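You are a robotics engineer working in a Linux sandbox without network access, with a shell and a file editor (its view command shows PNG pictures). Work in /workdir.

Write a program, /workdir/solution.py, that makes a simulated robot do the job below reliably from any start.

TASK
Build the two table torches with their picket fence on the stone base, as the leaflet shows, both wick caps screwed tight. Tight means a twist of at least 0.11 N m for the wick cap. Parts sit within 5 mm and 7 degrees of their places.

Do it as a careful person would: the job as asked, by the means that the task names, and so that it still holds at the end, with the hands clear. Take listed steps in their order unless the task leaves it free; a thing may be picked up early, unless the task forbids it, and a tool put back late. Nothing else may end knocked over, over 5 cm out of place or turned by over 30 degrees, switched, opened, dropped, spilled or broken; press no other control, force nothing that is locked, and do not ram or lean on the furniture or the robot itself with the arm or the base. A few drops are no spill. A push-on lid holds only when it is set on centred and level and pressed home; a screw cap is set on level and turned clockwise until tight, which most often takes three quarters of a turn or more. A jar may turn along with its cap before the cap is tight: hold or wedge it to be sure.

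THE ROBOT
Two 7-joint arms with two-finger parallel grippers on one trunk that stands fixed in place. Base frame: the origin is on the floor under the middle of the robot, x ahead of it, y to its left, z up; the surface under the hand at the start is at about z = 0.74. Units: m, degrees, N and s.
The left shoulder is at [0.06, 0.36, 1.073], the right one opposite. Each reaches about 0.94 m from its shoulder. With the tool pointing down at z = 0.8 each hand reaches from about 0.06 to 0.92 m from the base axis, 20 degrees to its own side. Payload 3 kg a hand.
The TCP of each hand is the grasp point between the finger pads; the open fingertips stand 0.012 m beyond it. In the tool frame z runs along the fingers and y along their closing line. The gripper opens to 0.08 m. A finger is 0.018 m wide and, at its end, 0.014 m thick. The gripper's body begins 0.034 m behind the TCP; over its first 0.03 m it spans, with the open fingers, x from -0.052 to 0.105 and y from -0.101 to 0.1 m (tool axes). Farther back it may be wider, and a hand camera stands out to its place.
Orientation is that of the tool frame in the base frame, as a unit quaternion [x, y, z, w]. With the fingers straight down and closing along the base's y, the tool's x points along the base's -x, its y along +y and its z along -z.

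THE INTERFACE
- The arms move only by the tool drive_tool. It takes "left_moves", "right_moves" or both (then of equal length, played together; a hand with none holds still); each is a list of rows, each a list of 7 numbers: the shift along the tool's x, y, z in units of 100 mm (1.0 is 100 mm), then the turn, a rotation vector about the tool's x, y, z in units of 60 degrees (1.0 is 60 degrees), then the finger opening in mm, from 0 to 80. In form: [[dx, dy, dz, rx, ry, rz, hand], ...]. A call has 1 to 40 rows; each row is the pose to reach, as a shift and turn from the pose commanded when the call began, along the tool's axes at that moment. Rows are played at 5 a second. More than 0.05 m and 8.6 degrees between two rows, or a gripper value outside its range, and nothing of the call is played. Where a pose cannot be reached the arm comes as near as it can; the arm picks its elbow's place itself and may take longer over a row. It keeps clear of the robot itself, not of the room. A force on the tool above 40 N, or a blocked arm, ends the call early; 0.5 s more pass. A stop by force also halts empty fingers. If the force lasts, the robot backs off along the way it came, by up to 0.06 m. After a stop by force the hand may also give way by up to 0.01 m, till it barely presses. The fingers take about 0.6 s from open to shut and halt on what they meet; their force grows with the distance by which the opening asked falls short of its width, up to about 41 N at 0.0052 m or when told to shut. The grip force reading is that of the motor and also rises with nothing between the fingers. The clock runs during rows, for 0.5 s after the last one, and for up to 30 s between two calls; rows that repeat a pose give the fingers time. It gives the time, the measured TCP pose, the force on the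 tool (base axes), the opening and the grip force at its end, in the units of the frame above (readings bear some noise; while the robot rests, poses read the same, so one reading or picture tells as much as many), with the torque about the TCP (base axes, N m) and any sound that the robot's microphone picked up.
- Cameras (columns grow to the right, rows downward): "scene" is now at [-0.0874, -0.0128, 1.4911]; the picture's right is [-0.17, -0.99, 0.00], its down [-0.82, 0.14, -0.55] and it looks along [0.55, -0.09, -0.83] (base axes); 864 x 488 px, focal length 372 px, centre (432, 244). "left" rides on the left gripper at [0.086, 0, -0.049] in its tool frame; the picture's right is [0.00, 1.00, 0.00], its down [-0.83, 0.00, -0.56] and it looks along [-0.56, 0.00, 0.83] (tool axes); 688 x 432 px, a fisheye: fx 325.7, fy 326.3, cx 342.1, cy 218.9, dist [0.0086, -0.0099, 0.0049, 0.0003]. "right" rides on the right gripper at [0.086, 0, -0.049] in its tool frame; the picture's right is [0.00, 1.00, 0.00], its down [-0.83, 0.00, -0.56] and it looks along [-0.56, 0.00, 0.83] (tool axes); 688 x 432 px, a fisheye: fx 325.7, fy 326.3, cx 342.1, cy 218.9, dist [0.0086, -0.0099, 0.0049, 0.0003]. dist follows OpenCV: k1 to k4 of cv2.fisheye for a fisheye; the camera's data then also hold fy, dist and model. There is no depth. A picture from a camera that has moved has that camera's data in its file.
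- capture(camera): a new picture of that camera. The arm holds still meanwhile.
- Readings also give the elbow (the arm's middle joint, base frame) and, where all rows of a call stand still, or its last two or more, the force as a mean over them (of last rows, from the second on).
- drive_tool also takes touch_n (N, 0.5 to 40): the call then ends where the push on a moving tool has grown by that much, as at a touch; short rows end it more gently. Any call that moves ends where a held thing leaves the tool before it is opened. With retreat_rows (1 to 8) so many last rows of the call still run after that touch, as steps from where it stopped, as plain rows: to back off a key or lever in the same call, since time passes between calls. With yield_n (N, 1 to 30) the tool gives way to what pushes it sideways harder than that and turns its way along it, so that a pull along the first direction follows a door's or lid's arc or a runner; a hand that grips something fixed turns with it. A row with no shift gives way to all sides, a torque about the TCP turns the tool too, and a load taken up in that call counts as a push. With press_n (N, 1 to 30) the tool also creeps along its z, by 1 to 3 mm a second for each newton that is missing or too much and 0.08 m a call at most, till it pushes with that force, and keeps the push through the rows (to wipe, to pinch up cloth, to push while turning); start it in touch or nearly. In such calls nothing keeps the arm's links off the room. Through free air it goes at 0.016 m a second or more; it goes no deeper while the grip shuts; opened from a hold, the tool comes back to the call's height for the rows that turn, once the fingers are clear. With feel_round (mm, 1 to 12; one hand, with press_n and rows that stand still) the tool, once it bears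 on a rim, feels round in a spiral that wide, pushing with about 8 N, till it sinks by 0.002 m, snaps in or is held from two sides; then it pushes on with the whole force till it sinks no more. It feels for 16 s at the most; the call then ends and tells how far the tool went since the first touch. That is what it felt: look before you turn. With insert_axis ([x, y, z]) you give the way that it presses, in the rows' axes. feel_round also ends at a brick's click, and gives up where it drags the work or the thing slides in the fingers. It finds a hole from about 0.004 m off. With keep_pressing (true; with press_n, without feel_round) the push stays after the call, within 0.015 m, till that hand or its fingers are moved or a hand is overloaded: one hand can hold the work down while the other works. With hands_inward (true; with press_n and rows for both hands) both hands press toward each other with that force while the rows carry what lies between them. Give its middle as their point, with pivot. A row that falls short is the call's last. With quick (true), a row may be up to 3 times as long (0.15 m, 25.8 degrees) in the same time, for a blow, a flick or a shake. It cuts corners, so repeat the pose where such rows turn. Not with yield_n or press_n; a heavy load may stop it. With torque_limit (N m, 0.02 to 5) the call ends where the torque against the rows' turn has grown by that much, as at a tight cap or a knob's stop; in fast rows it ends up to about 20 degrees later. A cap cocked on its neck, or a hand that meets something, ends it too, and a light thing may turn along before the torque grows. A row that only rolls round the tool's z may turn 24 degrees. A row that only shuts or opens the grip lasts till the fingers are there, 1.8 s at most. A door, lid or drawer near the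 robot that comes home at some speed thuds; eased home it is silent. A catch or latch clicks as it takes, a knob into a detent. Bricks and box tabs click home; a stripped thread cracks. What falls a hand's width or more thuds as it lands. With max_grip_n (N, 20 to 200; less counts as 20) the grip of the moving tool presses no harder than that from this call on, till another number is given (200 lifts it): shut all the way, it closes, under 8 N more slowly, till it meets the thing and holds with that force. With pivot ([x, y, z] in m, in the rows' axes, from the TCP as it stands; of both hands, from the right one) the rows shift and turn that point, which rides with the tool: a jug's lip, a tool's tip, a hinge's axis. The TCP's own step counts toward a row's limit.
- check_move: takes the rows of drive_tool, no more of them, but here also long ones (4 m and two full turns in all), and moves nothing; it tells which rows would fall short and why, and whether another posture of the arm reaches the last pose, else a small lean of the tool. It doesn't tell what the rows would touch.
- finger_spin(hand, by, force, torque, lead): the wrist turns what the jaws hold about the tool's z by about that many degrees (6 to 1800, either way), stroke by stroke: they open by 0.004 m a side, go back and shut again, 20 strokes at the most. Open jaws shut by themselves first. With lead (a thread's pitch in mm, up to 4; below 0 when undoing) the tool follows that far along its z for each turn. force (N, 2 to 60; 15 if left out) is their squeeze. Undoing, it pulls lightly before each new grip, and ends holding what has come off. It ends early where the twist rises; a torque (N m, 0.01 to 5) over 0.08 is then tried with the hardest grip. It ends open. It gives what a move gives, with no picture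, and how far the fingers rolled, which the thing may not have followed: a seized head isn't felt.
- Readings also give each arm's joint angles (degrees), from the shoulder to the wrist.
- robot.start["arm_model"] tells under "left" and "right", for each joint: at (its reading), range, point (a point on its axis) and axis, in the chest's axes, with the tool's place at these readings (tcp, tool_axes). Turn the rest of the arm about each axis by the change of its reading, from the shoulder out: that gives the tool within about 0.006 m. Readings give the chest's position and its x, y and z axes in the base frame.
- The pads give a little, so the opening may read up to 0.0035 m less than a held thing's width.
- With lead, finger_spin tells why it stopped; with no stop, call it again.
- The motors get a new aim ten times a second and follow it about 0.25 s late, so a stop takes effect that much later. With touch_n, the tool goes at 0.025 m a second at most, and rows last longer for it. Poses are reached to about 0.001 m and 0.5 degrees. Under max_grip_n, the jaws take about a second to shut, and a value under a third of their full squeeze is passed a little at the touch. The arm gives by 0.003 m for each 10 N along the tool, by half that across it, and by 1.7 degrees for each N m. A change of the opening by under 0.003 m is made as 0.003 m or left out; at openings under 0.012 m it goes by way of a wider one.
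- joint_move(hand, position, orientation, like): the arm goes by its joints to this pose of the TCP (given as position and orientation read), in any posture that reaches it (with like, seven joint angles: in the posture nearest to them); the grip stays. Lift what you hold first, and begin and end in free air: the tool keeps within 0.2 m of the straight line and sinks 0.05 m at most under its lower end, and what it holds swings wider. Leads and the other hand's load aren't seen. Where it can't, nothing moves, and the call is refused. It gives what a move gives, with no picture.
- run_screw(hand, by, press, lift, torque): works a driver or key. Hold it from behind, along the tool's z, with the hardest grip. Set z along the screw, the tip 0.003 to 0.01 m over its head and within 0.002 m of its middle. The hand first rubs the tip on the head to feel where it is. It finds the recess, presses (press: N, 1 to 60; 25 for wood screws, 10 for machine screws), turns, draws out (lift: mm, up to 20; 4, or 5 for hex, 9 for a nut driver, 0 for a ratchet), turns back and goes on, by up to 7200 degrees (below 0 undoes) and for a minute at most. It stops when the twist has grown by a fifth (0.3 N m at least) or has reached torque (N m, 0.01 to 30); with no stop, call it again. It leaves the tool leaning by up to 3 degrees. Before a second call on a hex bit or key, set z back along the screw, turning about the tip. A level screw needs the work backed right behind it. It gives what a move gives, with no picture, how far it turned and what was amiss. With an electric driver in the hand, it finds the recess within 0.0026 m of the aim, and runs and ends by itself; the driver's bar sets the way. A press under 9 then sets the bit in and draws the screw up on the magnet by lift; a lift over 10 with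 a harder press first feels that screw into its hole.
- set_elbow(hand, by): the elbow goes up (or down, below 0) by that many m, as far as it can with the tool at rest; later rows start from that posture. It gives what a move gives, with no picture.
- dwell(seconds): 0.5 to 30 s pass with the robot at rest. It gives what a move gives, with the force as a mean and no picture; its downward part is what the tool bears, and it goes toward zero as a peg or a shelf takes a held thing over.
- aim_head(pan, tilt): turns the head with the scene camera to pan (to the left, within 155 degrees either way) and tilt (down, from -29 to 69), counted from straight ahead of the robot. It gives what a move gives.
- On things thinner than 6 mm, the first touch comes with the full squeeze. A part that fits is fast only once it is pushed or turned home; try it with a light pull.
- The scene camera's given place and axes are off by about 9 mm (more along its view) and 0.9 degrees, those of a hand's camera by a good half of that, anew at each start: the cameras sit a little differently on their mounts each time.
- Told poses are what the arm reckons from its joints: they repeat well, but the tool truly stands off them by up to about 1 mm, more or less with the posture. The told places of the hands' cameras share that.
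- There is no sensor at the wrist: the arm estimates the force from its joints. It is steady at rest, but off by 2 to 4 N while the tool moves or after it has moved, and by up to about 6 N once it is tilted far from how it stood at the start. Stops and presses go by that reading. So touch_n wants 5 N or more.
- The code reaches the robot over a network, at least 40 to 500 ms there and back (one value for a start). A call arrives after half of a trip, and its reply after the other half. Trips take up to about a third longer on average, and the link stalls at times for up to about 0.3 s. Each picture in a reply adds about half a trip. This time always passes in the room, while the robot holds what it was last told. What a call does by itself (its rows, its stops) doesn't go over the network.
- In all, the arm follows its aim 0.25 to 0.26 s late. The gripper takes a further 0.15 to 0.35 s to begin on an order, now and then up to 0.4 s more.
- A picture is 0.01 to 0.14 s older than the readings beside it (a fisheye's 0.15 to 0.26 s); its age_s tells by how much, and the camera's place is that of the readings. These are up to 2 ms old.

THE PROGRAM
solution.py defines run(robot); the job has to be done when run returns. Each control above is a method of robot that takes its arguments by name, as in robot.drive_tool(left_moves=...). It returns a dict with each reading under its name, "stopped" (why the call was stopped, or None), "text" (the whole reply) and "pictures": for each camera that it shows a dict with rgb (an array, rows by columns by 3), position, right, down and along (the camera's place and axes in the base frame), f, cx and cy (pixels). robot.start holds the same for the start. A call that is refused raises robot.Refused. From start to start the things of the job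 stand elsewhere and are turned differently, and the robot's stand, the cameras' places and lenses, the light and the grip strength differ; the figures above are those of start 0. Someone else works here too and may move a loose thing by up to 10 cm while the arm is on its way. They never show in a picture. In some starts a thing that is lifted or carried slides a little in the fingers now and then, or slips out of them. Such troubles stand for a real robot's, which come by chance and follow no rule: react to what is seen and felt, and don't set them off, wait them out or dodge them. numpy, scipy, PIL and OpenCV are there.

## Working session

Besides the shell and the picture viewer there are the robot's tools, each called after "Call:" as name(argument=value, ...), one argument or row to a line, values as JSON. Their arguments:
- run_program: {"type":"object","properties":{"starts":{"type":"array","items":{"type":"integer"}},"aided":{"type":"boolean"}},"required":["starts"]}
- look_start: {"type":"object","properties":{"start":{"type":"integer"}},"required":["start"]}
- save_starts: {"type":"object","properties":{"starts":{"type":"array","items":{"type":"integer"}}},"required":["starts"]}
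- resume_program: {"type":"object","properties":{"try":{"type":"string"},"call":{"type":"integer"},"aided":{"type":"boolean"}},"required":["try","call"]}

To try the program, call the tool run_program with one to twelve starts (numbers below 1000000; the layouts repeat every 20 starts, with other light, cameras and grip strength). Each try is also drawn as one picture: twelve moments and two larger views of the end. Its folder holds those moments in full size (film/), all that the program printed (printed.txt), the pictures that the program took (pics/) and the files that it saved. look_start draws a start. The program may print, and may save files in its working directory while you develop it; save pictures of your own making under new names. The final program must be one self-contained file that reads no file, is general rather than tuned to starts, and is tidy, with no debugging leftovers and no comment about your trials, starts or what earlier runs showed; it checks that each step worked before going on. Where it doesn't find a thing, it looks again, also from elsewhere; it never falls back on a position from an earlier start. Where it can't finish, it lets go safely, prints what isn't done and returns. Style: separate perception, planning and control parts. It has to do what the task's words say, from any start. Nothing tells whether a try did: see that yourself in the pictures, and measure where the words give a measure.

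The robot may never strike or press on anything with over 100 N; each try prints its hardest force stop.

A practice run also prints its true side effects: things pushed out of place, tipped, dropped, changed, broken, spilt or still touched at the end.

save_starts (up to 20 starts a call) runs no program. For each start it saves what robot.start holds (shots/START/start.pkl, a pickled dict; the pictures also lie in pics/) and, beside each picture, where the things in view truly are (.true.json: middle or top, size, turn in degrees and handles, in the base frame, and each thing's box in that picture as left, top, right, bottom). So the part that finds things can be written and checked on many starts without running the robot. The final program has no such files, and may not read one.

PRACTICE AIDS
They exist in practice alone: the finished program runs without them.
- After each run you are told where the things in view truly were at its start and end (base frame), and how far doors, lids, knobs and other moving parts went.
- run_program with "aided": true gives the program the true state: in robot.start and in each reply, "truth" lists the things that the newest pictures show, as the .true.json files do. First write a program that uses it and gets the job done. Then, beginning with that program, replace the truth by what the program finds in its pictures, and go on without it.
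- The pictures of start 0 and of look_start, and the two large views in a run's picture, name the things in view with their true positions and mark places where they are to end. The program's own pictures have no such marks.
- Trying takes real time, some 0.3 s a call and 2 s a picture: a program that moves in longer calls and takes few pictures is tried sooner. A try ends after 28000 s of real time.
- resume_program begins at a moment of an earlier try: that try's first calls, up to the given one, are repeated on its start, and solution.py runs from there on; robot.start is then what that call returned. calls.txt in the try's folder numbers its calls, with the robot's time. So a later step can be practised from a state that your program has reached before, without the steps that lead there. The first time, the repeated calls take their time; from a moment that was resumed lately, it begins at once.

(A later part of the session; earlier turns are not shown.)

Call:
run_program(
  starts=[3,4,10,27],
  aided=true,
)

```text
start 3: the program ran to its end; ended at 411 s after 188 calls; force stops 0; side effects: none; picture: runs/019_start3/film.png
truly, at the start (base frame, m): small picket fence middle [0.38, 0.001, 0.779], turned 84.0 degrees; bamboo cane middle [0.507, 0.246, 0.816], turned -71.0 degrees; torch basket middle [0.396, 0.181, 0.784], turned -142.0 degrees; torch canister middle [0.484, -0.308, 0.773], turned 120.0 degrees; bamboo cane middle [0.527, 0.185, 0.816], turned -71.0 degrees; torch basket middle [0.394, 0.297, 0.784], turned -5.0 degrees; torch canister middle [0.389, -0.215, 0.773], turned -81.0 degrees; wick cap middle [0.474, -0.402, 0.756], turned -50.0 degrees; wick cap middle [0.316, -0.344, 0.756], turned -144.0 degrees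; leaflet middle [0.833, -0.289, 0.873], turned -78.0 degrees; cane holder middle [0.517, 0.216, 0.755], turned -71.0 degrees; pink rugby ball middle [0.65, 0.36, 0.796], turned -87.0 degrees; torch base stone middle [0.5, -0.02, 0.758], turned -90.0 degrees
truly, at the end (base frame, m): small picket fence middle [0.38, 0.001, 0.779], turned 84.0 degrees; bamboo cane middle [0.507, 0.246, 0.816], turned -72.0 degrees; torch basket middle [0.396, 0.181, 0.784], turned -142.0 degrees; torch canister middle [0.549, -0.301, 0.761], turned -159.0 degrees; bamboo cane middle [0.478, 0.34, 0.75], turned 148.0 degrees; torch basket middle [0.393, 0.297, 0.784], turned -1.0 degrees; torch canister middle [0.389, -0.215, 0.773], turned -81.0 degrees; wick cap middle [0.422, -0.405, 0.752], turned -23.0 degrees; wick cap middle [0.362, -0.256, 0.756], turned -2.0 degrees; pink rugby ball middle [0.65, 0.36, 0.796], turned -87.0 degrees; cane holder middle [0.517, 0.215, 0.755], turned -72.0 degrees; leaflet middle [0.833, -0.289, 0.873], turned -78.0 degrees

start 4: the program crashed; ended at 148 s after 66 calls; force stops 0; side effects: tt can0 is still touched; picture: runs/019_start4/film.png
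truly, at the start (base frame, m): small picket fence middle [0.471, -0.098, 0.779], turned 100.0 degrees; bamboo cane middle [0.593, 0.265, 0.816], turned -89.0 degrees; torch basket middle [0.496, 0.202, 0.784], turned -146.0 degrees; torch canister middle [0.768, 0.098, 0.773], turned 66.0 degrees; bamboo cane middle [0.595, 0.201, 0.816], turned -89.0 degrees; torch basket middle [0.552, 0.392, 0.784], turned -140.0 degrees; torch canister middle [0.674, -0.215, 0.773], turned -16.0 degrees; wick cap middle [0.486, -0.314, 0.756], turned -171.0 degrees; wick cap middle [0.465, -0.248, 0.756], turned -85.0 degrees; cane holder middle [0.594, 0.233, 0.755], turned -89.0 degrees; torch base stone middle [0.6, 0.03, 0.758], turned -90.0 degrees; pink rugby ball middle [0.75, 0.41, 0.796], turned -87.0 degrees; leaflet middle [0.935, -0.205, 0.873], turned -84.0 degrees
truly, at the end (base frame, m): small picket fence middle [0.471, -0.098, 0.779], turned 100.0 degrees; bamboo cane middle [0.453, 0.304, 0.75], turned 174.0 degrees; torch basket middle [0.496, 0.202, 0.784], turned -146.0 degrees; torch canister middle [0.735, 0.033, 1.042], turned -54.0 degrees; bamboo cane middle [0.595, 0.201, 0.816], turned -89.0 degrees; torch basket middle [0.548, 0.428, 0.765], turned 88.0 degrees; torch canister middle [0.674, -0.215, 0.773], turned -16.0 degrees; wick cap middle [0.486, -0.314, 0.756], turned -171.0 degrees; wick cap middle [0.465, -0.248, 0.756], turned -85.0 degrees; torch base stone middle [0.6, 0.03, 0.758], turned -90.0 degrees; leaflet middle [0.935, -0.205, 0.873], turned -84.0 degrees; cane holder middle [0.594, 0.233, 0.755], turned -89.0 degrees
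Traceback (most recent call last):
  File "solution.py", line 1636, in _x
    arm.fly(tilt.at(TRAVEL_Z), tilt); arm.set_fingers(kind.opening); job.load = None; th.frame = plan.goal; w.loose.append(th)
    ~~~~~~~^^^^^^^^^^^^^^^^^^^^^^^^^
  File "solution.py", line 1113, in fly
    self.move(route([self.stance, *stances], self.frame))
    ~~~~~~~~~^^^^^^^^^^^^^^^^^^^^^^^^^^^^^^^^^^^^^^^^^^^^
  File "solution.py", line 1108, in move
    stopped = self.drive(frames, **options)
  File "solution.py", line 1104, in drive
    raise Trouble(f"the {self.hand} arm fell short")
<run_path>.Trouble: the left arm fell short

During handling of the above exception, another exception occurred:

Traceback (most recent call last):
  File "solution.py", line 1623, in run
    try: _run(_Spy(robot))
         ~~~~^^^^^^^^^^^^^
  File "solution.py", line 1638, in _x
    except Trouble as e: log('TOPPLE', e); job.clear_hands()
                                           ~~~~~~~~~~~~~~~^^
  File "solution.py", line 1490, in clear_hands
    load.arm.fly(load.arm.stance.at(TRAVEL_Z), *load.plan.to_release[-2::-1], load.origin.at(TRAVEL_Z))
    ~~~~~~~~~~~~^^^^^^^^^^^^^^^^^^^^^^^^^^^^^^^^^^^^^^^^^^^^^^^^^^^^^^^^^^^^^^^^^^^^^^^^^^^^^^^^^^^^^^^
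  File "solution.py", line 1113, in fly
    self.move(route([self.stance, *stances], self.frame))
    ~~~~~~~~~^^^^^^^^^^^^^^^^^^^^^^^^^^^^^^^^^^^^^^^^^^^^
  File "solution.py", line 1108, in move
    stopped = self.drive(frames, **options)
  File "solution.py", line 1104, in drive
    raise Trouble(f"the {self.hand} arm fell short")
<run_path>.Trouble: the left arm fell short

start 10: the program crashed; ended at 178 s after 70 calls; force stops 0; side effects: tt can0 is still touched; picture: runs/019_start10/film.png
truly, at the start (base frame, m): small picket fence middle [0.365, 0.051, 0.779], turned -83.0 degrees; bamboo cane middle [0.436, 0.358, 0.816], turned -83.0 degrees; torch basket middle [0.486, 0.212, 0.784], turned 98.0 degrees; torch canister middle [0.492, -0.368, 0.773], turned 122.0 degrees; bamboo cane middle [0.444, 0.294, 0.816], turned -83.0 degrees; torch basket middle [0.351, 0.243, 0.784], turned -12.0 degrees; torch canister middle [0.571, -0.171, 0.773], turned -79.0 degrees; wick cap middle [0.472, -0.141, 0.756], turned 149.0 degrees; wick cap middle [0.426, -0.286, 0.756], turned -84.0 degrees; leaflet middle [0.776, -0.177, 0.873], turned -92.0 degrees; pink rugby ball middle [0.65, 0.41, 0.796], turned -87.0 degrees; cane holder middle [0.44, 0.326, 0.755], turned -83.0 degrees; torch base stone middle [0.5, 0.03, 0.758], turned -90.0 degrees
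truly, at the end (base frame, m): small picket fence middle [0.365, 0.051, 0.779], turned -83.0 degrees; bamboo cane middle [0.436, 0.358, 0.816], turned -83.0 degrees; torch basket middle [0.486, 0.212, 0.784], turned 98.0 degrees; torch canister middle [0.531, -0.29, 1.033], turned 80.0 degrees; bamboo cane middle [0.328, 0.472, 0.75], turned 84.0 degrees; torch basket middle [0.533, 0.52, 0.765], turned 58.0 degrees; torch canister middle [0.571, -0.171, 0.773], turned -79.0 degrees; wick cap middle [0.472, -0.141, 0.756], turned 149.0 degrees; wick cap middle [0.426, -0.286, 0.756], turned -84.0 degrees; pink rugby ball middle [0.65, 0.41, 0.796], turned -87.0 degrees; cane holder middle [0.44, 0.326, 0.755], turned -83.0 degrees; leaflet middle [0.776, -0.177, 0.873], turned -92.0 degrees; torch base stone middle [0.5, 0.03, 0.758], turned -90.0 degrees
Traceback (most recent call last):
  File "solution.py", line 1636, in _x
    arm.fly(tilt.at(TRAVEL_Z), tilt); arm.set_fingers(kind.opening); job.load = None; th.frame = plan.goal; w.loose.append(th)
    ~~~~~~~^^^^^^^^^^^^^^^^^^^^^^^^^
  File "solution.py", line 1113, in fly
    self.move(route([self.stance, *stances], self.frame))
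    ~~~~~~~~~^^^^^^^^^^^^^^^^^^^^^^^^^^^^^^^^^^^^^^^^^^^^
  File "solution.py", line 1110, in move
    raise Trouble(stopped)
<run_path>.Trouble: stopped in row 1 (right hand): the arm was blocked (forearm on something outside); the commanded pose is now the measured one

During handling of the above exception, another exception occurred:

Traceback (most recent call last):
  File "solution.py", line 1623, in run
    try: _run(_Spy(robot))
         ~~~~^^^^^^^^^^^^^
  File "solution.py", line 1638, in _x
    except Trouble as e: log('TOPPLE', e); job.clear_hands()
                                           ~~~~~~~~~~~~~~~^^
  File "solution.py", line 1490, in clear_hands
    load.arm.fly(load.arm.stance.at(TRAVEL_Z), *load.plan.to_release[-2::-1], load.origin.at(TRAVEL_Z))
    ~~~~~~~~~~~~^^^^^^^^^^^^^^^^^^^^^^^^^^^^^^^^^^^^^^^^^^^^^^^^^^^^^^^^^^^^^^^^^^^^^^^^^^^^^^^^^^^^^^^
  File "solution.py", line 1113, in fly
    self.move(route([self.stance, *stances], self.frame))
    ~~~~~~~~~^^^^^^^^^^^^^^^^^^^^^^^^^^^^^^^^^^^^^^^^^^^^
  File "solution.py", line 1110, in move
    raise Trouble(stopped)
<run_path>.Trouble: stopped in row 3 (right hand): the arm was blocked (forearm on something outside); the commanded pose is now the measured one

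start 27: the program ran to its end; ended at 446 s after 208 calls; force stops 0; side effects: tt wick1 on the floor; picture: runs/019_start27/film.png
truly, at the start (base frame, m): small picket fence middle [0.382, -0.015, 0.779], turned -96.0 degrees; bamboo cane middle [0.548, 0.245, 0.816], turned -84.0 degrees; torch basket middle [0.455, 0.257, 0.784], turned -139.0 degrees; torch canister middle [0.571, -0.242, 0.773], turned -3.0 degrees; bamboo cane middle [0.554, 0.181, 0.816], turned -84.0 degrees; torch basket middle [0.421, 0.359, 0.784], turned 91.0 degrees; torch canister middle [0.666, -0.237, 0.773], turned -78.0 degrees; wick cap middle [0.454, 0.067, 0.756], turned -47.0 degrees; wick cap middle [0.449, -0.009, 0.756], turned 69.0 degrees; leaflet middle [0.898, -0.285, 0.873], turned -91.0 degrees; cane holder middle [0.551, 0.213, 0.755], turned -84.0 degrees; torch base stone middle [0.55, -0.02, 0.758], turned -90.0 degrees; pink rugby ball middle [0.7, 0.36, 0.796], turned -87.0 degrees
truly, at the end (base frame, m): small picket fence middle [0.382, -0.015, 0.779], turned -96.0 degrees; bamboo cane middle [0.48, 0.359, 0.75], turned -4.0 degrees; torch basket middle [0.455, 0.257, 0.784], turned -139.0 degrees; torch canister middle [0.571, -0.242, 0.773], turned -3.0 degrees; bamboo cane middle [0.554, 0.181, 0.816], turned -84.0 degrees; torch basket middle [0.402, 0.16, 0.784], turned 59.0 degrees; torch canister middle [0.642, -0.326, 0.773], turned -80.0 degrees; wick cap middle [0.38, 0.33, 0.756], turned 23.0 degrees; pink rugby ball middle [0.7, 0.36, 0.796], turned -87.0 degrees; cane holder middle [0.551, 0.212, 0.755], turned -84.0 degrees; leaflet middle [0.898, -0.285, 0.873], turned -91.0 degrees
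```

```bash
cd /workdir; ls; wc -l src/*; cat src/10* src/20*
```

```text
__pycache__
build.sh
dev
pics
runs
shots
solution.py
src
start0
view
   64 src/10_head.py
  176 src/20_shapes.py
   96 src/30_view.py
  110 src/35_fit.py
   86 src/40_search.py
  122 src/50_world.py
  164 src/60_body.py
  223 src/65_plan.py
  143 src/70_control.py
  381 src/80_job.py
 1565 total
"""Builds the two table torches and their picket fence on the stone base.

The steps follow the leaflet: canes into the stone, fence over the canes, baskets on the
canes, canisters into the baskets, wick caps on and tight. Lengths are in m, angles in
degrees. The parts of this file: shapes, perception, planning, control, the job.
"""
from collections import Counter
from contextlib import suppress
from dataclasses import dataclass, replace
from functools import cached_property, partial
from itertools import product

import cv2
import numpy as np
from scipy.ndimage import binary_erosion, binary_opening
from scipy.spatial import ConvexHull, KDTree
from scipy.spatial.distance import cdist
from scipy.spatial.transform import Rotation

cv2.setNumThreads(1)

TABLE = 0.74
UP = np.array([0.0, 0.0, 1.0])


class Trouble(Exception):
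    """A step did not work."""


def placed(position, yaw=0.0):
    """The upright frame at a position, as a 4 x 4 matrix."""
    frame = np.eye(4)
    frame[:3, :3] = Rotation.from_euler("z", yaw, degrees=True).as_matrix()
    frame[:3, 3] = position
    return frame


def nudge(change):
    """The frame for a shift and a turn (a rotation vector in rad)."""
    frame = placed(change[:3])
    frame[:3, :3] = Rotation.from_rotvec(change[3:]).as_matrix()
    return frame


def apply(frame, points):
    return np.asarray(points) @ frame[:3, :3].T + frame[:3, 3]


def yaw_of(frame):
    return np.degrees(np.arctan2(frame[1, 0], frame[0, 0]))


def lean_of(frame):
    return np.degrees(np.arccos(np.clip(frame[2, 2], -1, 1)))


def wrapped(angle):
    return (angle + 180) % 360 - 180


def length(vectors):
    return np.linalg.norm(vectors, axis=-1)


# ======================================================================== shapes


def ring(radius, z, x=0.0, y=0.0, count=40):
    turn = np.linspace(0, 2 * np.pi, count, endpoint=False)
    return np.c_[x + radius * np.cos(turn), y + radius * np.sin(turn), np.full(count, z)]


def lathe(*profile):
    """A convex round body from (radius, height) pairs."""
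    return np.concatenate([ring(radius, z) for radius, z in profile])


def block(xs, ys, zs):
    return np.array([(x, y, z) for x in xs for y in ys for z in zs], float)


def trace(corners, spacing):
    """Evenly spaced points and their directions along a closed line."""
    steps = np.roll(corners, -1, axis=0) - corners
    sizes = length(steps)
    ends = np.cumsum(sizes)
    at = np.arange(spacing / 2, ends[-1], spacing)
    i = np.searchsorted(ends, at)
    directions = steps[i] / sizes[i, None]
    return corners[i] + directions * (at - ends[i] + sizes[i])[:, None], directions


class Shape:
    """A thing as convex pieces, and further edges that show on it. Its origin is under its foot."""

    def __init__(self, colour, pieces, edges=(), spacing=0.002):
        self.colour, self.pieces, self.edges, self.spacing = colour, pieces, list(edges), spacing
        self.faces = [np.unique(ConvexHull(piece).equations.round(7), axis=0) for piece in pieces]
        self.corners = np.concatenate(pieces)
        self.height = self.corners[:, 2].max()

    def moved(self, frame):
        return Shape(self.colour, [apply(frame, piece) for piece in self.pieces],
                     [apply(frame, edge) for edge in self.edges], self.spacing)

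    def distance(self, points):
        """About how far the points are outside the thing; below 0 inside."""
        return np.min([(points @ f[:, :3].T + f[:, 3]).max(axis=1) for f in self.faces], axis=0)

    @cached_property
    def balls(self):
        """Small balls (x, y, z, radius) that line the surface from within."""
        axes = [np.arange(low + 0.002, high, 0.008) for low, high in zip(self.corners.min(0), self.corners.max(0))]
        points = np.stack(np.meshgrid(*axes), axis=-1).reshape(-1, 3)
        sparse = np.unique(np.round(self.corners / 0.005), axis=0, return_index=True)[1]
        balls = np.r_[np.c_[points, -self.distance(points)], np.c_[self.corners[sparse], 0 * sparse]]
        return balls[(balls[:, 3] >= 0) & (balls[:, 3] < 0.008)]

    def hides(self, eye, points, skin=0.0004):
        """Which of the points lie behind the thing as seen from the eye."""
        hidden = np.zeros(len(points), bool)
        for faces in self.faces:
            rate = (points - eye) @ faces[:, :3].T
            reach = -(faces[:, :3] @ eye + faces[:, 3] + skin) / np.where(rate == 0, 1e-12, rate)
            enters = np.where(rate < 0, reach, 0).max(axis=1)
            leaves = np.where(rate >= 0, reach, 1).min(axis=1)
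            hidden |= enters < np.minimum(leaves, 1)
        return hidden

    def outline(self, eye):
        """Points and directions of the edges that can be seen from the eye."""
        along = self.corners.mean(axis=0) - eye
        axes = np.linalg.svd(along[None])[2]
        lines = list(self.edges)
        for piece in self.pieces:
            seen = (piece - eye) @ axes.T
            flat = (seen[:, 1:] / seen[:, :1]).astype(np.float32)
            lines.append(piece[cv2.convexHull(flat, returnPoints=False)[:, 0]])
        traces = [trace(line, self.spacing) for line in lines]
        points, directions = (np.concatenate(part) for part in zip(*traces))
        shown = ~self.hides(eye, points)
        return points[shown], directions[shown]


HOLE_Y = 0.07
STONE_TOP = 0.036
STONE_SHAPE = Shape(
    "sand", [block((-0.055, 0.055), (-0.12, 0.12), (0, STONE_TOP))],
    [block((-0.055, 0.055), (-0.12, 0.12), (STONE_TOP,))[[0, 1, 3, 2]]]
    + [ring(0.0106, STONE_TOP, y=y) for y in (-HOLE_Y, HOLE_Y)], spacing=0.003)


CANE_SHAPE = Shape("bamboo", [lathe((0.0083, 0), (0.01, 0.0037), (0.01, 0.1363), (0.0083, 0.14))])

WALL_X = -0.019
PLATE_TOP = 0.008
PICKET = ((0.009, 0), (0.009, 0.0634), (0.0059, 0.072), (0, 0.0785))
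FENCE_SHAPE = Shape(
    "white",
    [block((WALL_X, 0.019), (-0.095, 0.095), (0, PLATE_TOP)),
     block((WALL_X, -0.0147), (-0.095, 0.095), (0.0465, 0.0558))]
    + [np.concatenate([block((-0.023, WALL_X), (y - half, y + half), (z,)) for half, z in PICKET])
       for y in 0.028 * np.arange(-3, 4)],
    [ring(0.0106, PLATE_TOP, y=y) for y in (-HOLE_Y, HOLE_Y)], spacing=0.003)

BASKET_SHAPE = Shape(
    "wicker",
    [lathe((0.0149, 0), (0.0149, 0.02)), lathe((0.016, 0.011), (0.016, 0.018)),
     lathe((0.0158, 0.0207), (0.026, 0.0455), (0.0262, 0.0815), (0.0234, 0.088))],
    [ring(0.022, 0.088)])

CANISTER_SHAPE = Shape(
    "black",
    [lathe((0.0196, 0), (0.021, 0.0019), (0.021, 0.0528), (0.0196, 0.055)),
     lathe((0.0126, 0.05), (0.0126, 0.0622), (0.0114, 0.065))])

CAP_SHAPE = Shape(
    "copper",
    [lathe((0.0151, 0), (0.016, 0.0005), (0.016, 0.0135), (0.014, 0.015)),
     lathe((0.0046, 0.0192), (0.0051, 0.0304), (0.0035, 0.033))],
    [ring(0.0153, 0.0142)], spacing=0.0015)

FINGER_SHAPE = Shape("black", [np.r_[block((-0.009, 0.009), (0, 0.014), (0.0135,)),
                                     block((-0.011, 0.011), (0, 0.028), (-0.036,))]])


@dataclass(frozen=True)
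class Kind:
    """A kind of part and how it is handled. Heights count from the table."""
    name: str
    shape: Shape
    grip: tuple
    width: float
    opening: float
    entry: float
    seat: float
    stands: float = 0.0
    round: bool = True
    upright: "Kind" = None
    tip: float = 0.0


def fallen(kind, tilt, along, tip):
    """A round part on its side, with its top toward +y. It is gripped at along from its foot, and tip stands it up."""
    rest = nudge(np.radians([0, 0, 0, -tilt, 0, 0])) @ placed(-along * UP)
    rest[2, 3] -= apply(rest, kind.shape.corners)[:, 2].min()
    grip = (0, 0, max(apply(rest, along * UP)[2], 0.018))
    return replace(kind, shape=kind.shape.moved(rest), grip=grip, seat=max(along, 0.022), stands=0.0,
                   round=False, upright=kind, tip=tip)


STONE = Kind("stone", STONE_SHAPE, (0, 0, 0), 0.11, 0, entry=0, seat=0, round=False)
CANE = Kind("cane", CANE_SHAPE, (0, 0, 0.122), 0.0192, 0.044, entry=STONE_TOP, seat=0.008, stands=0.006)
FENCE = Kind("fence", FENCE_SHAPE, (-0.021, 0, 0.07), 0.0036, 0.03, entry=0.148, seat=STONE_TOP, round=False)
BASKET = Kind("basket", BASKET_SHAPE, (0, 0, 0.070), 0.052, 0.075, entry=0.148, seat=0.126)
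CANISTER = Kind("canister", CANISTER_SHAPE, (0, 0, 0.054), 0.0406, 0.064, entry=0.214, seat=0.1715)
CAP = Kind("cap", CAP_SHAPE, (0, 0, 0.018), 0.031, 0.054, entry=0.2365, seat=0.2335)
PARTS = {CANE: 2, FENCE: 1, BASKET: 2, CANISTER: 2, CAP: 2}
FALLEN = (fallen(CANE, 90, 0.115, 90), fallen(BASKET, 76, 0.068, 76), fallen(BASKET, 90, 0.068, 90),
          fallen(CANISTER, 90, 0.04, 90), fallen(CAP, 90, 0.007, 80), fallen(CAP, 122, 0.007, 80))
GOES_ON = {FENCE: CANE, BASKET: CANE, CANISTER: BASKET, CAP: CANISTER}
TORCHES = {"left": HOLE_Y, "right": -HOLE_Y}
CAP_TIGHT = 0.2265


@dataclass(eq=False)
class Thing:
    kind: Kind
    frame: np.ndarray

    @property
    def shape(self):
        return self.kind.shape

    @property
    def place(self):
        return self.frame[:3, 3]

    def balls(self):
        return np.c_[apply(self.frame, self.shape.balls[:, :3]), self.shape.balls[:, 3]]
```

```bash
cd /workdir; cat src/65*
```

```text
SIDES = {"left": 1, "right": -1}
TRAVEL_Z = 1.055
HOVER = 0.085
TIGHTEST_GAP = 0.003
PITCHES = (0, 12, -12, 24, -24)
STAND_UP_PITCHES = (35, 25, 45, 18)
# The holding hand takes the canister by its fingertips just over the basket, and slopes up a little,
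# so that the fingers on the cap pass over its fingers and in front of its body.
HOLD_Z, HOLD_PITCH, HOLD_SHORT, HOLD_WAY = TABLE + 0.225, 94, 0.007, 0.065
SCREW_Z, STROKE = TABLE + 0.2495, 180
# Bearings at which a level hand can take a canister, each with a posture of the arm near it.
FROM_SIDE, FROM_FRONT = (20, 10, -10, 135, 100, 85, -150), (60, 42, -30, 95, -143, 43, -185)
HOLDS = ((90, FROM_SIDE), (75, FROM_SIDE), (12, FROM_FRONT), (4, FROM_FRONT))
# Where the left hand looks from: x and y from the stone, z, yaw and pitch. The right hand mirrors it.
STATIONS = ((0, 0.35, 1.08, 0, -20), (-0.03, 0.35, 1.06, -70, 0), (-0.03, 0.10, 0.99, -80, 0),
            (-0.07, 0.04, 0.97, 0, 0), (-0.03, 0.04, 1.03, 55, 0))
MORE_STATIONS = ((-0.03, 0.30, 1.06, 35, 0), (-0.06, 0.20, 1.06, 0, 10), (0, 0.20, 1.08, -110, 0), (0, 0.12, 1.08, 0, -20))


def park_stance(hand, stone):
    return Stance(np.array([min(stone[0] + 0.02, 0.55), stone[1] + 0.35 * SIDES[hand], 1.08]))


def survey_stances(hand, middle, stations, lowest):
    side = SIDES[hand]
    return [Stance(np.array([np.clip(middle[0] + x, 0.42, 0.66), middle[1] + side * y, max(z, lowest)]), side * yaw, pitch)
            for x, y, z, yaw, pitch in stations]


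def gap_cost(gap):
    return np.inf if gap < TIGHTEST_GAP else 4 * max(0.0, 1 - gap / 0.025) ** 2


@dataclass
class Transfer:
    """How one hand takes a thing to its goal; the lists are the stances of the ways through the air."""
    hand: str
    goal: np.ndarray
    grasp: Stance
    release: Stance
    to_grasp: list
    to_release: list
    to_park: list
    cost: float


@dataclass
class Screwing:
    """How one hand holds a canister, lying level, while the other turns its cap from above."""
    holder: str
    postures: list
    high: Stance
    ready: Stance
    hold: Stance
    turner: str
    grip: Stance


class Planner:
    """Chooses hands, grips and ways, by playing them through on the arms' kinematics."""

    def __init__(self, arms, world):
        self.world = world
        self.kinematics = {hand: arm.kinematics for hand, arm in arms.items()}
        self.park = {hand: arm.park for hand, arm in arms.items()}
        self.parked = {hand: arm.parked for hand, arm in arms.items()}

    def obstacles(self, hand, things):
        other = opposite(hand)
        gripper = [np.r_[self.park[other].place + (0, y, 0.07), 0.05] for y in (-0.06, 0, 0.06)]
        balls = [self.world.room, self.kinematics[other].body(self.parked[other])[1], gripper]
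        return Obstacles(np.concatenate(balls + [thing.balls() for thing in things]), self.world.sides)

    def play(self, hand, joints, stances, obstacles, boxes):
        """The cost of going through the stances, and the joints at their end."""
        postures = self.kinematics[hand].follow(joints, route(stances))
        return (np.inf, None) if postures is None else (self.cost(hand, postures, obstacles, boxes), postures[-1])

    def cost(self, hand, postures, obstacles, boxes):
        kinematics, gap = self.kinematics[hand], np.inf
        for joints in postures:
            tool, balls = kinematics.body(joints)
            gap = min(gap, obstacles.from_arm(balls), obstacles.from_hand(tool, boxes))
        return gap_cost(gap) + max(0.0, 1 - kinematics.room(np.array(postures))[:, 6].min() / JOINT_MARGIN)

    def fly(self, hand, joints, start, ends, obstacles, boxes):
        """The better way from a stance to those in ends: straight, or round by the robot's side."""
        nearest = min(start.place[0], ends[0].place[0], self.world.stone.place[0] - 0.05)
        detour = [replace(stance, place=np.r_[nearest, stance.place[1:]]) for stance in (start, ends[0])]
        best = (np.inf, None, None)
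        for extra, via in ((0.0, []), (0.2, detour)):
            if best[0] > extra:
                cost, reached = self.play(hand, joints, [start, *via, *ends], obstacles, boxes)
                best = min(best, (cost + extra, reached, [*via, ends[0]]), key=lambda way: way[0])
        return best

    def stances(self, hand, place, yaws, pitch, obstacles, boxes):
        """The stances with these yaws in which the hand can be at the place, each with its cost."""
        for yaw in yaws:
            stance = Stance(place, yaw, pitch)
            if -120 < -SIDES[hand] * yaw < 230 and self.kinematics[hand].reaches(stance.at(TRAVEL_Z).frame):
                cost = gap_cost(min(obstacles.from_hand(stance.raised(rise).frame, boxes) for rise in (0, 0.04)))
                if cost < np.inf:
                    yield cost + abs(yaw) / 400, stance

    def transfer(self, thing, goal, others, tip=0.0):
        """The best way to take the thing to the goal frame past the other things, or None.

        With tip, the hand pitches by that much on the way, so that a fallen thing's foot comes down.
        """
        kind, around = thing.kind, range(-225, 226, 15)
        open_hand, body = hand_boxes(kind.opening + 0.004), hand_boxes(0, fingers=False)
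        obstacles = {hand: self.obstacles(hand, others) for hand in SIDES}
        across = np.arange(-630, 631, 360 if tip else 180)
        first_yaws = around if kind.round else yaw_of(thing.frame) + across
        last_yaws = around if kind.round or tip else yaw_of(goal) + across
        options = []
        for hand, pitch in product(SIDES, STAND_UP_PITCHES if tip else PITCHES):
            basic = (0 if tip else abs(pitch) / 20) + length(thing.place - self.park[hand].place)
            grasps = list(self.stances(hand, apply(thing.frame, kind.grip), first_yaws, pitch - tip,
                                       obstacles[hand], open_hand))
            releases = list(self.stances(hand, apply(goal, kind.grip), last_yaws if grasps else (), pitch,
                                         obstacles[hand], body))
            for (first, grasp), (second, release) in product(grasps, releases):
                turn = release.yaw - grasp.yaw
                if kind.round or tip or abs(wrapped(turn - yaw_of(goal) + yaw_of(thing.frame))) < 1:
                    rest = basic + abs(turn) / 800
                    options.append((first + second + rest, rest, hand, grasp, release))
        best, approaches, failures = None, {}, Counter()
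        for least, rest, hand, grasp, release in sorted(options, key=lambda option: option[0]):
            if best and least >= best.cost - 0.1:
                break
            if grasp not in approaches:
                approaches[grasp] = self.fly(hand, self.parked[hand], self.park[hand],
                                             self.dip(grasp), obstacles[hand], open_hand)
            first, joints, to_grasp = approaches[grasp]
            cost = rest + first + (abs(grasp.yaw) + abs(release.yaw)) / 400
            if cost >= (best.cost if best else np.inf) or failures[release] > 1:
                continue
            second, joints, to_release = self.fly(hand, joints, to_grasp[-1], self.dip(release), obstacles[hand], body)
            if second < np.inf:
                third, _, to_park = self.fly(hand, joints, to_release[-1], [self.park[hand]], obstacles[hand], open_hand)
                cost += second + third
            failures[release] += 1
            if second < np.inf and cost < (best.cost if best else np.inf):
                best = Transfer(hand, goal, grasp, release, to_grasp, to_release, to_park, cost)
        return best

    def spots(self, thing, others):
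        """Free spots on the table, the best first."""
        table = self.world.table[::23]
        table = table[np.abs(table - self.world.middle)[:, 1] < 0.42]
        gaps = np.minimum(self.world.apart(table, others), KDTree(self.world.room[:, :2]).query(table)[0])
        merit = np.minimum(gaps, 0.09) + 0.3 * np.minimum(self.world.apart(table, [self.world.stone]), 0.14)
        merit -= 0.1 * length(table - thing.place[:2])
        for _ in range(6):
            spot = table[merit.argmax()]
            merit[length(table - spot) < 0.06] = -np.inf
            yield np.r_[spot, TABLE]

    def is_free(self, thing, others):
        balls = thing.balls()
        room = self.world.room[self.world.room[:, 2] < TABLE + 0.1]
        return min(self.world.apart(balls, others).min(), cdist(balls[::5, :2], room[:, :2]).min(initial=1)) > 0.02

    def aside(self, thing, others):
        """A way to take the thing to a free spot, or None."""
        for spot in self.spots(thing, others):
            goal = placed(spot, yaw_of(thing.frame))
            if length(spot - thing.place) > 0.05 and self.is_free(Thing(thing.kind, goal), others):
                if plan := self.transfer(thing, goal, others):
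                    return plan
        return None

    def stand_up(self, thing, others):
        """A way to stand a fallen thing on a free spot, or None."""
        kind = thing.kind
        for spot in list(self.spots(thing, others))[:3]:
            if plan := self.transfer(thing, placed(spot + (kind.seat - kind.grip[2]) * UP), others, kind.tip):
                return plan
        return None

    def lay_ready(self, thing, others):
        """A way to lay a fallen thing where and how it can be stood up, or None."""
        for spot, yaw in product(self.spots(thing, others), (90, 135, 45, 180, 0)):
            there = Thing(thing.kind, placed(spot, yaw))
            if self.is_free(there, others) and self.stand_up(there, others):
                if plan := self.transfer(thing, there.frame, others):
                    return plan
        return None

    @staticmethod
    def dip(stance):
        above = stance.at(TRAVEL_Z)
        return [above, stance.raised(0.03), stance, above]

    def screwing(self, place, others):
        """The best way to hold the canister at this place and turn its cap, or None."""
        best, least, body = None, np.inf, hand_boxes(0, fingers=False)
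        for holder, (bearing, like) in product(SIDES, HOLDS):
            turner, yaw = opposite(holder), -SIDES[holder] * bearing
            kinematics, obstacles = self.kinematics[holder], self.obstacles(holder, others)
            ahead = placed((0, 0, 0), yaw)[:3, 0]
            hold, ready = (Stance(np.r_[place[:2], HOLD_Z] - short * ahead, yaw, HOLD_PITCH)
                           for short in (HOLD_SHORT, HOLD_SHORT + HOLD_WAY))
            high = ready.raised(0.16)
            postures = kinematics.follow(np.array(like, float), glide(kinematics.forward(like)[0], high.frame))
            if postures is None:
                continue
            swing = np.linspace(self.parked[holder], postures[-1], 25)
            grip = Stance(np.r_[place[:2], SCREW_Z], -SIDES[turner] * 30)
            stroke = replace(grip, yaw=grip.yaw - SIDES[turner] * STROKE)
            cost = (abs(bearing - 90) / 30 + self.cost(holder, swing, obstacles, body)
                    + self.play(holder, swing[-1], [high, ready, hold], obstacles, body)[0]
                    + self.play(turner, self.parked[turner], [self.park[turner], grip.raised(0.045), grip, stroke],
                                self.obstacles(turner, others), body)[0])
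            if cost < least:
                best, least = Screwing(holder, list(swing[::8]), high, ready, hold, turner, grip), cost
        return best


def opposite(hand):
    return "left" if hand == "right" else "right"
```

```bash
cd /workdir; cat src/80*
```

```text
# ======================================================================== the job

ATTEMPTS = 4
LIFT_STEP, CARRY_STEP = 0.007, 0.03
HOLD_OPENING, TURN_OPENING, MOST_STROKES = 0.058, 0.043, 10
# A last short turn with a grip so light that the fingers slide on the cap before its thread is strained.
SNUG_GRIP, SNUG_TURN = 20, 18
# At this height the fingertips pass over a cap that is screwed down, and meet one that is not.
GAUGE_Z = TABLE + CAP_TIGHT + 0.0305
# Where a part is aimed, from the place that the pictures give, when it keeps catching on the rim.
AIMS = ((0, 0), (0, 0), (0.0015, 0), (-0.0015, 0), (0, 0.0015), (0, -0.0015))


@dataclass
class Load:
    """A thing in a hand: its frame from the tool, the stance in which it was picked, and the plan for it."""
    arm: Arm
    thing: Thing
    grip: np.ndarray
    origin: Stance
    plan: Transfer

    @property
    def foot(self):
        """The height of its lowest point over the table."""
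        return apply(self.arm.frame @ self.grip, self.thing.shape.corners)[:, 2].min() - TABLE

    def measure(self, views):
        """Corrects the grip by the views; tells whether they show the thing in the fingers."""
        fit = locate(self.thing.shape, self.grip, views, HELD, in_hand=True)
        if fit.support >= LEAST_SUPPORT:
            self.grip = fit.frame
        return fit.support >= LEAST_SUPPORT

    def tool(self, frame, height):
        """The tool's frame that has the thing upright over a frame, with its foot at a height over the table."""
        yaw = yaw_of(self.arm.frame @ self.grip if self.thing.kind.round else frame)
        return placed([*frame[:2, 3], TABLE + height], yaw) @ np.linalg.inv(self.grip)


class Job:
    def __init__(self, robot):
        self.robot, self.world = robot, World()
        self.arms = {hand: Arm(robot, hand) for hand in SIDES}
        self.scenes = [View(robot.start["pictures"]["scene"])]
        self.planner, self.load = None, None

    def steps(self):
        """The leaflet's steps in their order, each a name and an action."""
        steps = []
        for kind in PARTS:
            for torch, y in TORCHES.items() if kind.round else [("picket", 0)]:
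                steps.append((f"fit the {torch} {kind.name}", partial(self.fit, kind, y)))
                if kind is CAP:
                    steps.append((f"tighten the {torch} cap", partial(self.tighten, y)))
        return steps

    def work(self):
        """Does the steps, each again after trouble, and gives the names of those that are not done."""
        steps, failures, surveyed = self.steps(), 0, False
        while steps and failures < ATTEMPTS:
            try:
                if not surveyed:
                    self.clear_hands()
                    self.survey()
                    self.make_room()
                    surveyed = True
                steps[0][1]()
                steps, failures = steps[1:], 0
            except Trouble as trouble:
                print(f"Trying to {steps[0][0]}: {trouble}.")
                failures, surveyed = failures + 1, False
        with suppress(Trouble):
            self.clear_hands()
        return [name for name, _ in steps]

    # ---------------------------------------------------------------- looking round

    def get_ready(self):
        """Finds the stone with the head's camera and parks the hands on both sides of it."""
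        world = self.world
        for head in ((0, 55), (20, 50), (-20, 50), (0, 40), None):
            if world.spot_stone(self.scenes[-1:]):
                break
            if head is None:
                raise Trouble("the stone is not to be seen")
            self.scenes.append(look_ahead(self.robot, head))
        world.measure(world.stone, self.scenes[-1:], SPOTTED_STONE)
        world.middle = world.stone.place[:2].copy()
        for hand, arm in self.arms.items():
            arm.set_park(park_stance(hand, world.middle))
        self.planner = Planner(self.arms, world)
        for arm in self.arms.values():
            arm.go_park()
        self.scenes.append(look_ahead(self.robot))

    def tour(self, arm, stations):
        views = []
        for stance in survey_stances(arm.hand, self.world.middle, stations, TRAVEL_Z if self.world.built else 0):
            arm.fly(stance)
            views.append(arm.look())
        arm.go_park()
        return views

    def survey(self):
        """Looks over the whole table with both hands, and from more sides if a part is not found."""
        world = self.world
        if self.planner is None:
            self.get_ready()
        world.loose = []
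        tours = {arm: self.tour(arm, STATIONS) for arm in self.arms.values()}
        views = sum(tours.values(), [])
        for arm in tours:
            if arm.mount is None and world.spot_stone(views):
                arm.mount = world.calibrate(tours[arm])
        if not world.find_stone(views):
            raise Trouble("the stone is not to be seen")
        world.find_parts(views)
        if any(map(world.missing, PARTS)):
            more = [view for arm in tours for view in self.tour(arm, MORE_STATIONS)]
            views += more
            world.find_parts(views)
        world.map_room(views, self.scenes)

    def make_room(self):
        """Stands up fallen parts, and sets aside those that the torches would put out of the hands' way."""
        world = self.world
        for thing in [thing for thing in world.loose if thing.kind.upright]:
            self.stand_up(thing)
        for thing in [thing for thing in world.loose if thing.kind in (BASKET, CANISTER, CAP)]:
            if world.apart(thing.place[None], [world.stone])[0] > 0.12:
                continue
            earlier = list(PARTS)[:list(PARTS).index(thing.kind)]
            torches = [Thing(kind, world.seat(kind, y)) for kind in earlier
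                       for y in (TORCHES.values() if kind.round else [0])]
            then = torches + [other for other in world.others(thing) if other.kind not in earlier]
            y = np.copysign(HOLE_Y, thing.place[1] - world.stone.place[1])
            plan = self.planner.transfer(thing, world.seat(thing.kind, y), then)
            if plan is None or plan.cost > 3:
                self.set_aside(thing)

    # ---------------------------------------------------------------- moving parts

    def fit(self, kind, y):
        """Takes a part of this kind and puts it on its seat at y along the stone."""
        world = self.world
        if (kind, y) in world.built:
            return
        things = [thing for thing in world.loose if thing.kind is kind]
        if not things:
            raise Trouble(f"no {kind.name} is to be seen")
        plans = [(self.planner.transfer(thing, world.seat(kind, y), world.others(thing)), thing) for thing in things]
        plans = [(plan, thing) for plan, thing in plans if plan]
        if not plans:
            nearest = sorted(world.loose, key=lambda other: length(other.place - things[0].place))
            any(self.set_aside(other) for other in nearest[:3] if other.kind is not CANE)
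            raise Trouble(f"there is no clear way for the {kind.name}")
        plan, thing = min(plans, key=lambda pair: pair[0].cost)
        self.pick(thing, plan)
        self.insert(y)
        load = self.let_go()
        self.check_seat(load, y)
        world.built[kind, y] = thing
        self.withdraw(plan)

    def pick(self, thing, plan):
        """Takes the thing and carries it to over its goal."""
        arm, kind, grasp = self.arms[plan.hand], thing.kind, plan.grasp
        arm.opening = kind.opening
        arm.fly(*plan.to_grasp, grasp.at(max(grasp.place[2] + HOVER, TABLE + 0.12)))
        for step in (0.005, 0.002):
            if not self.world.measure(thing, [arm.look()], STANDING):
                raise Trouble(f"the {kind.name} is no longer where it was")
            turn = 0 if kind.round else wrapped(2 * (yaw_of(thing.frame) + 90 - grasp.yaw)) / 2
            grasp = replace(grasp, place=apply(thing.frame, kind.grip), yaw=grasp.yaw + turn)
            if arm.feel((grasp.at(arm.frame[2, 3]).frame, step), (grasp.frame, step)):
                raise Trouble(f"the hand met something on its way to the {kind.name}")
        self.world.loose.remove(thing)
        self.take(arm, thing, grasp, plan)
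        arm.move(route([arm.stance, *plan.to_release], arm.frame, CARRY_STEP))

    def take(self, arm, thing, origin, plan):
        """Shuts the fingers on the thing between them and lifts it gently."""
        arm.grasp(thing.kind)
        grip = np.linalg.inv(arm.frame) @ thing.frame
        grip[1, 3] -= apply(grip, thing.kind.grip)[1]
        self.load = Load(arm, thing, grip, origin, plan)
        arm.lift(TRAVEL_Z - arm.frame[2, 3], LIFT_STEP)

    def sight(self, y):
        """Looks at the held part and its seat from two places; gives the frame where it goes in."""
        world, load = self.world, self.load
        arm, kind = load.arm, load.thing.kind
        for _ in range(2):
            above = load.tool(world.mouth(kind, y), kind.entry + 0.025)
            views = []
            for frame in (self.sidestep(arm, above, 0.04 if kind.round else 0.07), above):
                arm.slide(frame, 0.025)
                views.append(arm.look())
            if not arm.loaded or not load.measure(views):
                raise Trouble(f"the {kind.name} is not seen in the fingers")
            for view in views:
                view.hiders.append((kind.shape, view.tool @ load.grip))
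            before = world.stone.place.copy()
            if not world.find_stone(views):
                raise Trouble("the stone is no longer where it was")
            if length(world.stone.place - before) < 0.01:
                break
            arm.fly(arm.stance.at(TRAVEL_Z))
        if not all(world.measure(bearer, views, BUILT) for bearer in world.bearers(kind, y)):
            raise Trouble(f"the seat for the {kind.name} is not seen clearly")
        return world.mouth(kind, y)

    def insert(self, y):
        """Lowers the held part until it rests on its seat."""
        load = self.load
        arm, kind = load.arm, load.thing.kind
        for aim in AIMS:
            mouth = placed([*aim, 0]) @ self.sight(y)
            arm.slide(load.tool(mouth, kind.entry + 0.006))
            inside, near = max(kind.entry - 0.006, kind.seat), min(kind.entry - 0.006, kind.seat + 0.006)
            arm.feel((load.tool(mouth, inside), 0.0015), (load.tool(mouth, max(near, kind.seat)), 0.005),
                     (load.tool(mouth, kind.seat - 0.004), 0.0015))
            if load.foot < kind.seat + min(0.006, (kind.entry - kind.seat) / 2):
                return
            arm.lift(kind.entry + 0.025 - load.foot, 0.006)
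        raise Trouble(f"the {kind.name} does not go onto its seat")

    def let_go(self):
        """Opens the fingers and lifts them off the thing."""
        load, self.load = self.load, None
        load.thing.frame = load.arm.frame @ load.grip
        load.arm.set_fingers(load.thing.kind.opening)
        load.arm.lift(0.045, 0.008)
        return load

    def check_seat(self, load, y):
        """Looks whether a part sits in its place, and takes it off again if it sits badly."""
        arm, thing, seat = load.arm, load.thing, self.world.seat(load.thing.kind, y)
        above, views = arm.frame, []
        for frame in (None, self.sidestep(arm, placed(0.02 * UP) @ above, 0.04)):
            if frame is not None:
                arm.slide(frame, 0.025)
            views.append(arm.look())
            thing.frame = placed([*(above @ load.grip)[:2, 3], seat[2, 3]], yaw_of(thing.frame))
            seen = self.world.measure(thing, views, PLACED)
            if seen and self.world.sits(thing, y):
                return
        if not seen:
            raise Trouble(f"the {thing.kind.name} is not seen on its seat")
        grasp = replace(arm.stance, place=apply(thing.frame, thing.kind.grip))
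        arm.slide(grasp.raised(0.045).frame)
        arm.feel((grasp.frame, 0.003))
        self.take(arm, thing, load.origin, load.plan)
        raise Trouble(f"the {thing.kind.name} sat badly")

    @staticmethod
    def sidestep(arm, frame, by):
        """A frame beside the given one, toward the shoulder, for a second view."""
        side = frame[:3, 1]
        return placed(by * side * np.sign(side @ (arm.kinematics.points[0] - frame[:3, 3]))) @ frame

    def withdraw(self, plan):
        arm = self.arms[plan.hand]
        arm.go_park(arm.stance.at(TRAVEL_Z), *plan.to_park[:-1])

    def set_down(self, stance):
        """Lowers the held thing to the table, where the hand has this stance, and lets go."""
        arm = self.load.arm
        arm.slide(stance.raised(0.04).frame, 0.02)
        arm.feel((stance.raised(0.012).frame, 0.004), (stance.raised(-0.002).frame, 0.0015))
        self.let_go()

    def relocate(self, thing, plan):
        """Moves a thing to another spot on the table."""
        self.pick(thing, plan)
        self.set_down(plan.release)
        if plan.release.pitch == plan.grasp.pitch:
            thing.frame = plan.goal
        else:
            thing.kind, thing.frame = thing.kind.upright, placed([*plan.goal[:2, 3], TABLE])
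        self.world.loose.append(thing)
        self.withdraw(plan)

    def set_aside(self, thing):
        """Moves a thing to a free spot; tells whether there was a way."""
        plan = self.planner.aside(thing, self.world.others(thing))
        if plan:
            self.relocate(thing, plan)
        return plan is not None

    def stand_up(self, thing):
        """Stands a fallen part on its foot, if need be after laying it where the hands can do that."""
        others = self.world.others(thing)
        for _ in range(2):
            plan = thing.kind.upright and (self.planner.stand_up(thing, others) or self.planner.lay_ready(thing, others))
            if plan:
                self.relocate(thing, plan)

    def clear_hands(self):
        """Puts back what is held, and parks the hands."""
        load = self.load
        if load and load.arm.loaded:
            load.arm.fly(load.arm.stance.at(TRAVEL_Z), *load.plan.to_release[-2::-1], load.origin.at(TRAVEL_Z))
            self.set_down(load.origin)
        self.load = None
        for arm in self.arms.values():
            if arm.park and length(arm.frame[:3, 3] - arm.park.place) > 0.01:
                arm.set_fingers(max(arm.opening, arm.width + 0.02 * (arm.opening == 0)))
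                arm.go_park(arm.stance.at(max(TRAVEL_Z, arm.frame[2, 3])))

    # ---------------------------------------------------------------- screwing

    def tighten(self, y):
        """Holds a canister with one hand and screws its cap tight with the other."""
        world = self.world
        canister, cap = world.built[CANISTER, y], world.built[CAP, y]
        plan = self.planner.screwing(world.seat(CANISTER, y)[:3, 3], world.others())
        if plan is None:
            raise Trouble("there is no clear way to hold the canister")
        holder, turner = self.arms[plan.holder], self.arms[plan.turner]
        holder.set_fingers(HOLD_OPENING)
        holder.swing(plan.postures[1:])
        try:
            self.hold(holder, plan, apply(canister.frame, (HOLD_Z - canister.place[2]) * UP))
            canister.frame = world.seat(CANISTER, y)
            cap.frame = placed([*canister.place[:2], cap.place[2]])
            self.turn(turner, cap, plan.grip)
        finally:
            turner.go_park(turner.stance.at(max(TRAVEL_Z, turner.frame[2, 3])))
            holder.set_fingers(HOLD_OPENING)
            holder.slide(plan.ready.frame, 0.01)
            holder.slide(plan.high.frame, 0.03)
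            holder.swing(plan.postures[-2::-1])

    @staticmethod
    def hold(arm, plan, axis):
        """Takes the canister, whose axis is at the given point, and holds its torch upright."""
        lean = placed([*(axis - plan.grip.place)[:2], 0])
        arm.slide(lean @ plan.ready.frame, 0.03)
        if arm.feel((lean @ plan.hold.frame, 0.005)):
            raise Trouble("the hand met something on its way to the canister")
        arm.grasp(CANISTER)
        arm.slide(plan.hold.frame, 0.002)

    def turn(self, arm, cap, grip):
        """Screws the cap down till it is tight, and feels whether it has come all the way down."""
        arm.opening = TURN_OPENING
        arm.fly(grip.raised(0.05))
        if not self.world.measure(cap, [arm.look()], PLACED):
            raise Trouble("the cap is not seen clearly")
        grip = replace(grip, place=np.r_[cap.place[:2], SCREW_Z])
        if arm.feel((grip.raised(0.045).frame, 0.005), (grip.frame, 0.005)):
            raise Trouble("the hand met something on its way to the cap")
        for _ in range(MOST_STROKES):
            tight = arm.screw()
            arm.opening = TURN_OPENING
            arm.fly(replace(grip, place=np.r_[arm.frame[:2, 3], SCREW_Z]))
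            if tight:
                break
        else:
            raise Trouble("the cap does not get tight")
        arm.set_fingers(0, force=SNUG_GRIP)
        if abs(arm.width - CAP.width) > 0.003:
            raise Trouble("the fingers did not close on the cap")
        arm.move(glide(arm.frame, arm.frame @ placed((0, 0, 0), SNUG_TURN), turn=3))
        arm.set_fingers(TURN_OPENING)
        arm.slide(arm.stance.at(GAUGE_Z).frame, 0.004)
        arm.set_fingers(CAP.width - 0.008)
        down = arm.width < CAP.width - 0.005
        arm.set_fingers(TURN_OPENING)
        if not down:
            raise Trouble("the cap is not screwed down")
        cap.frame = placed([*arm.frame[:2, 3], TABLE + CAP_TIGHT])


def run(robot):
    undone = Job(robot).work()
    print("Not done: " + ", ".join(undone) + "." if undone else "Both torches are built and their caps are tight.")
```

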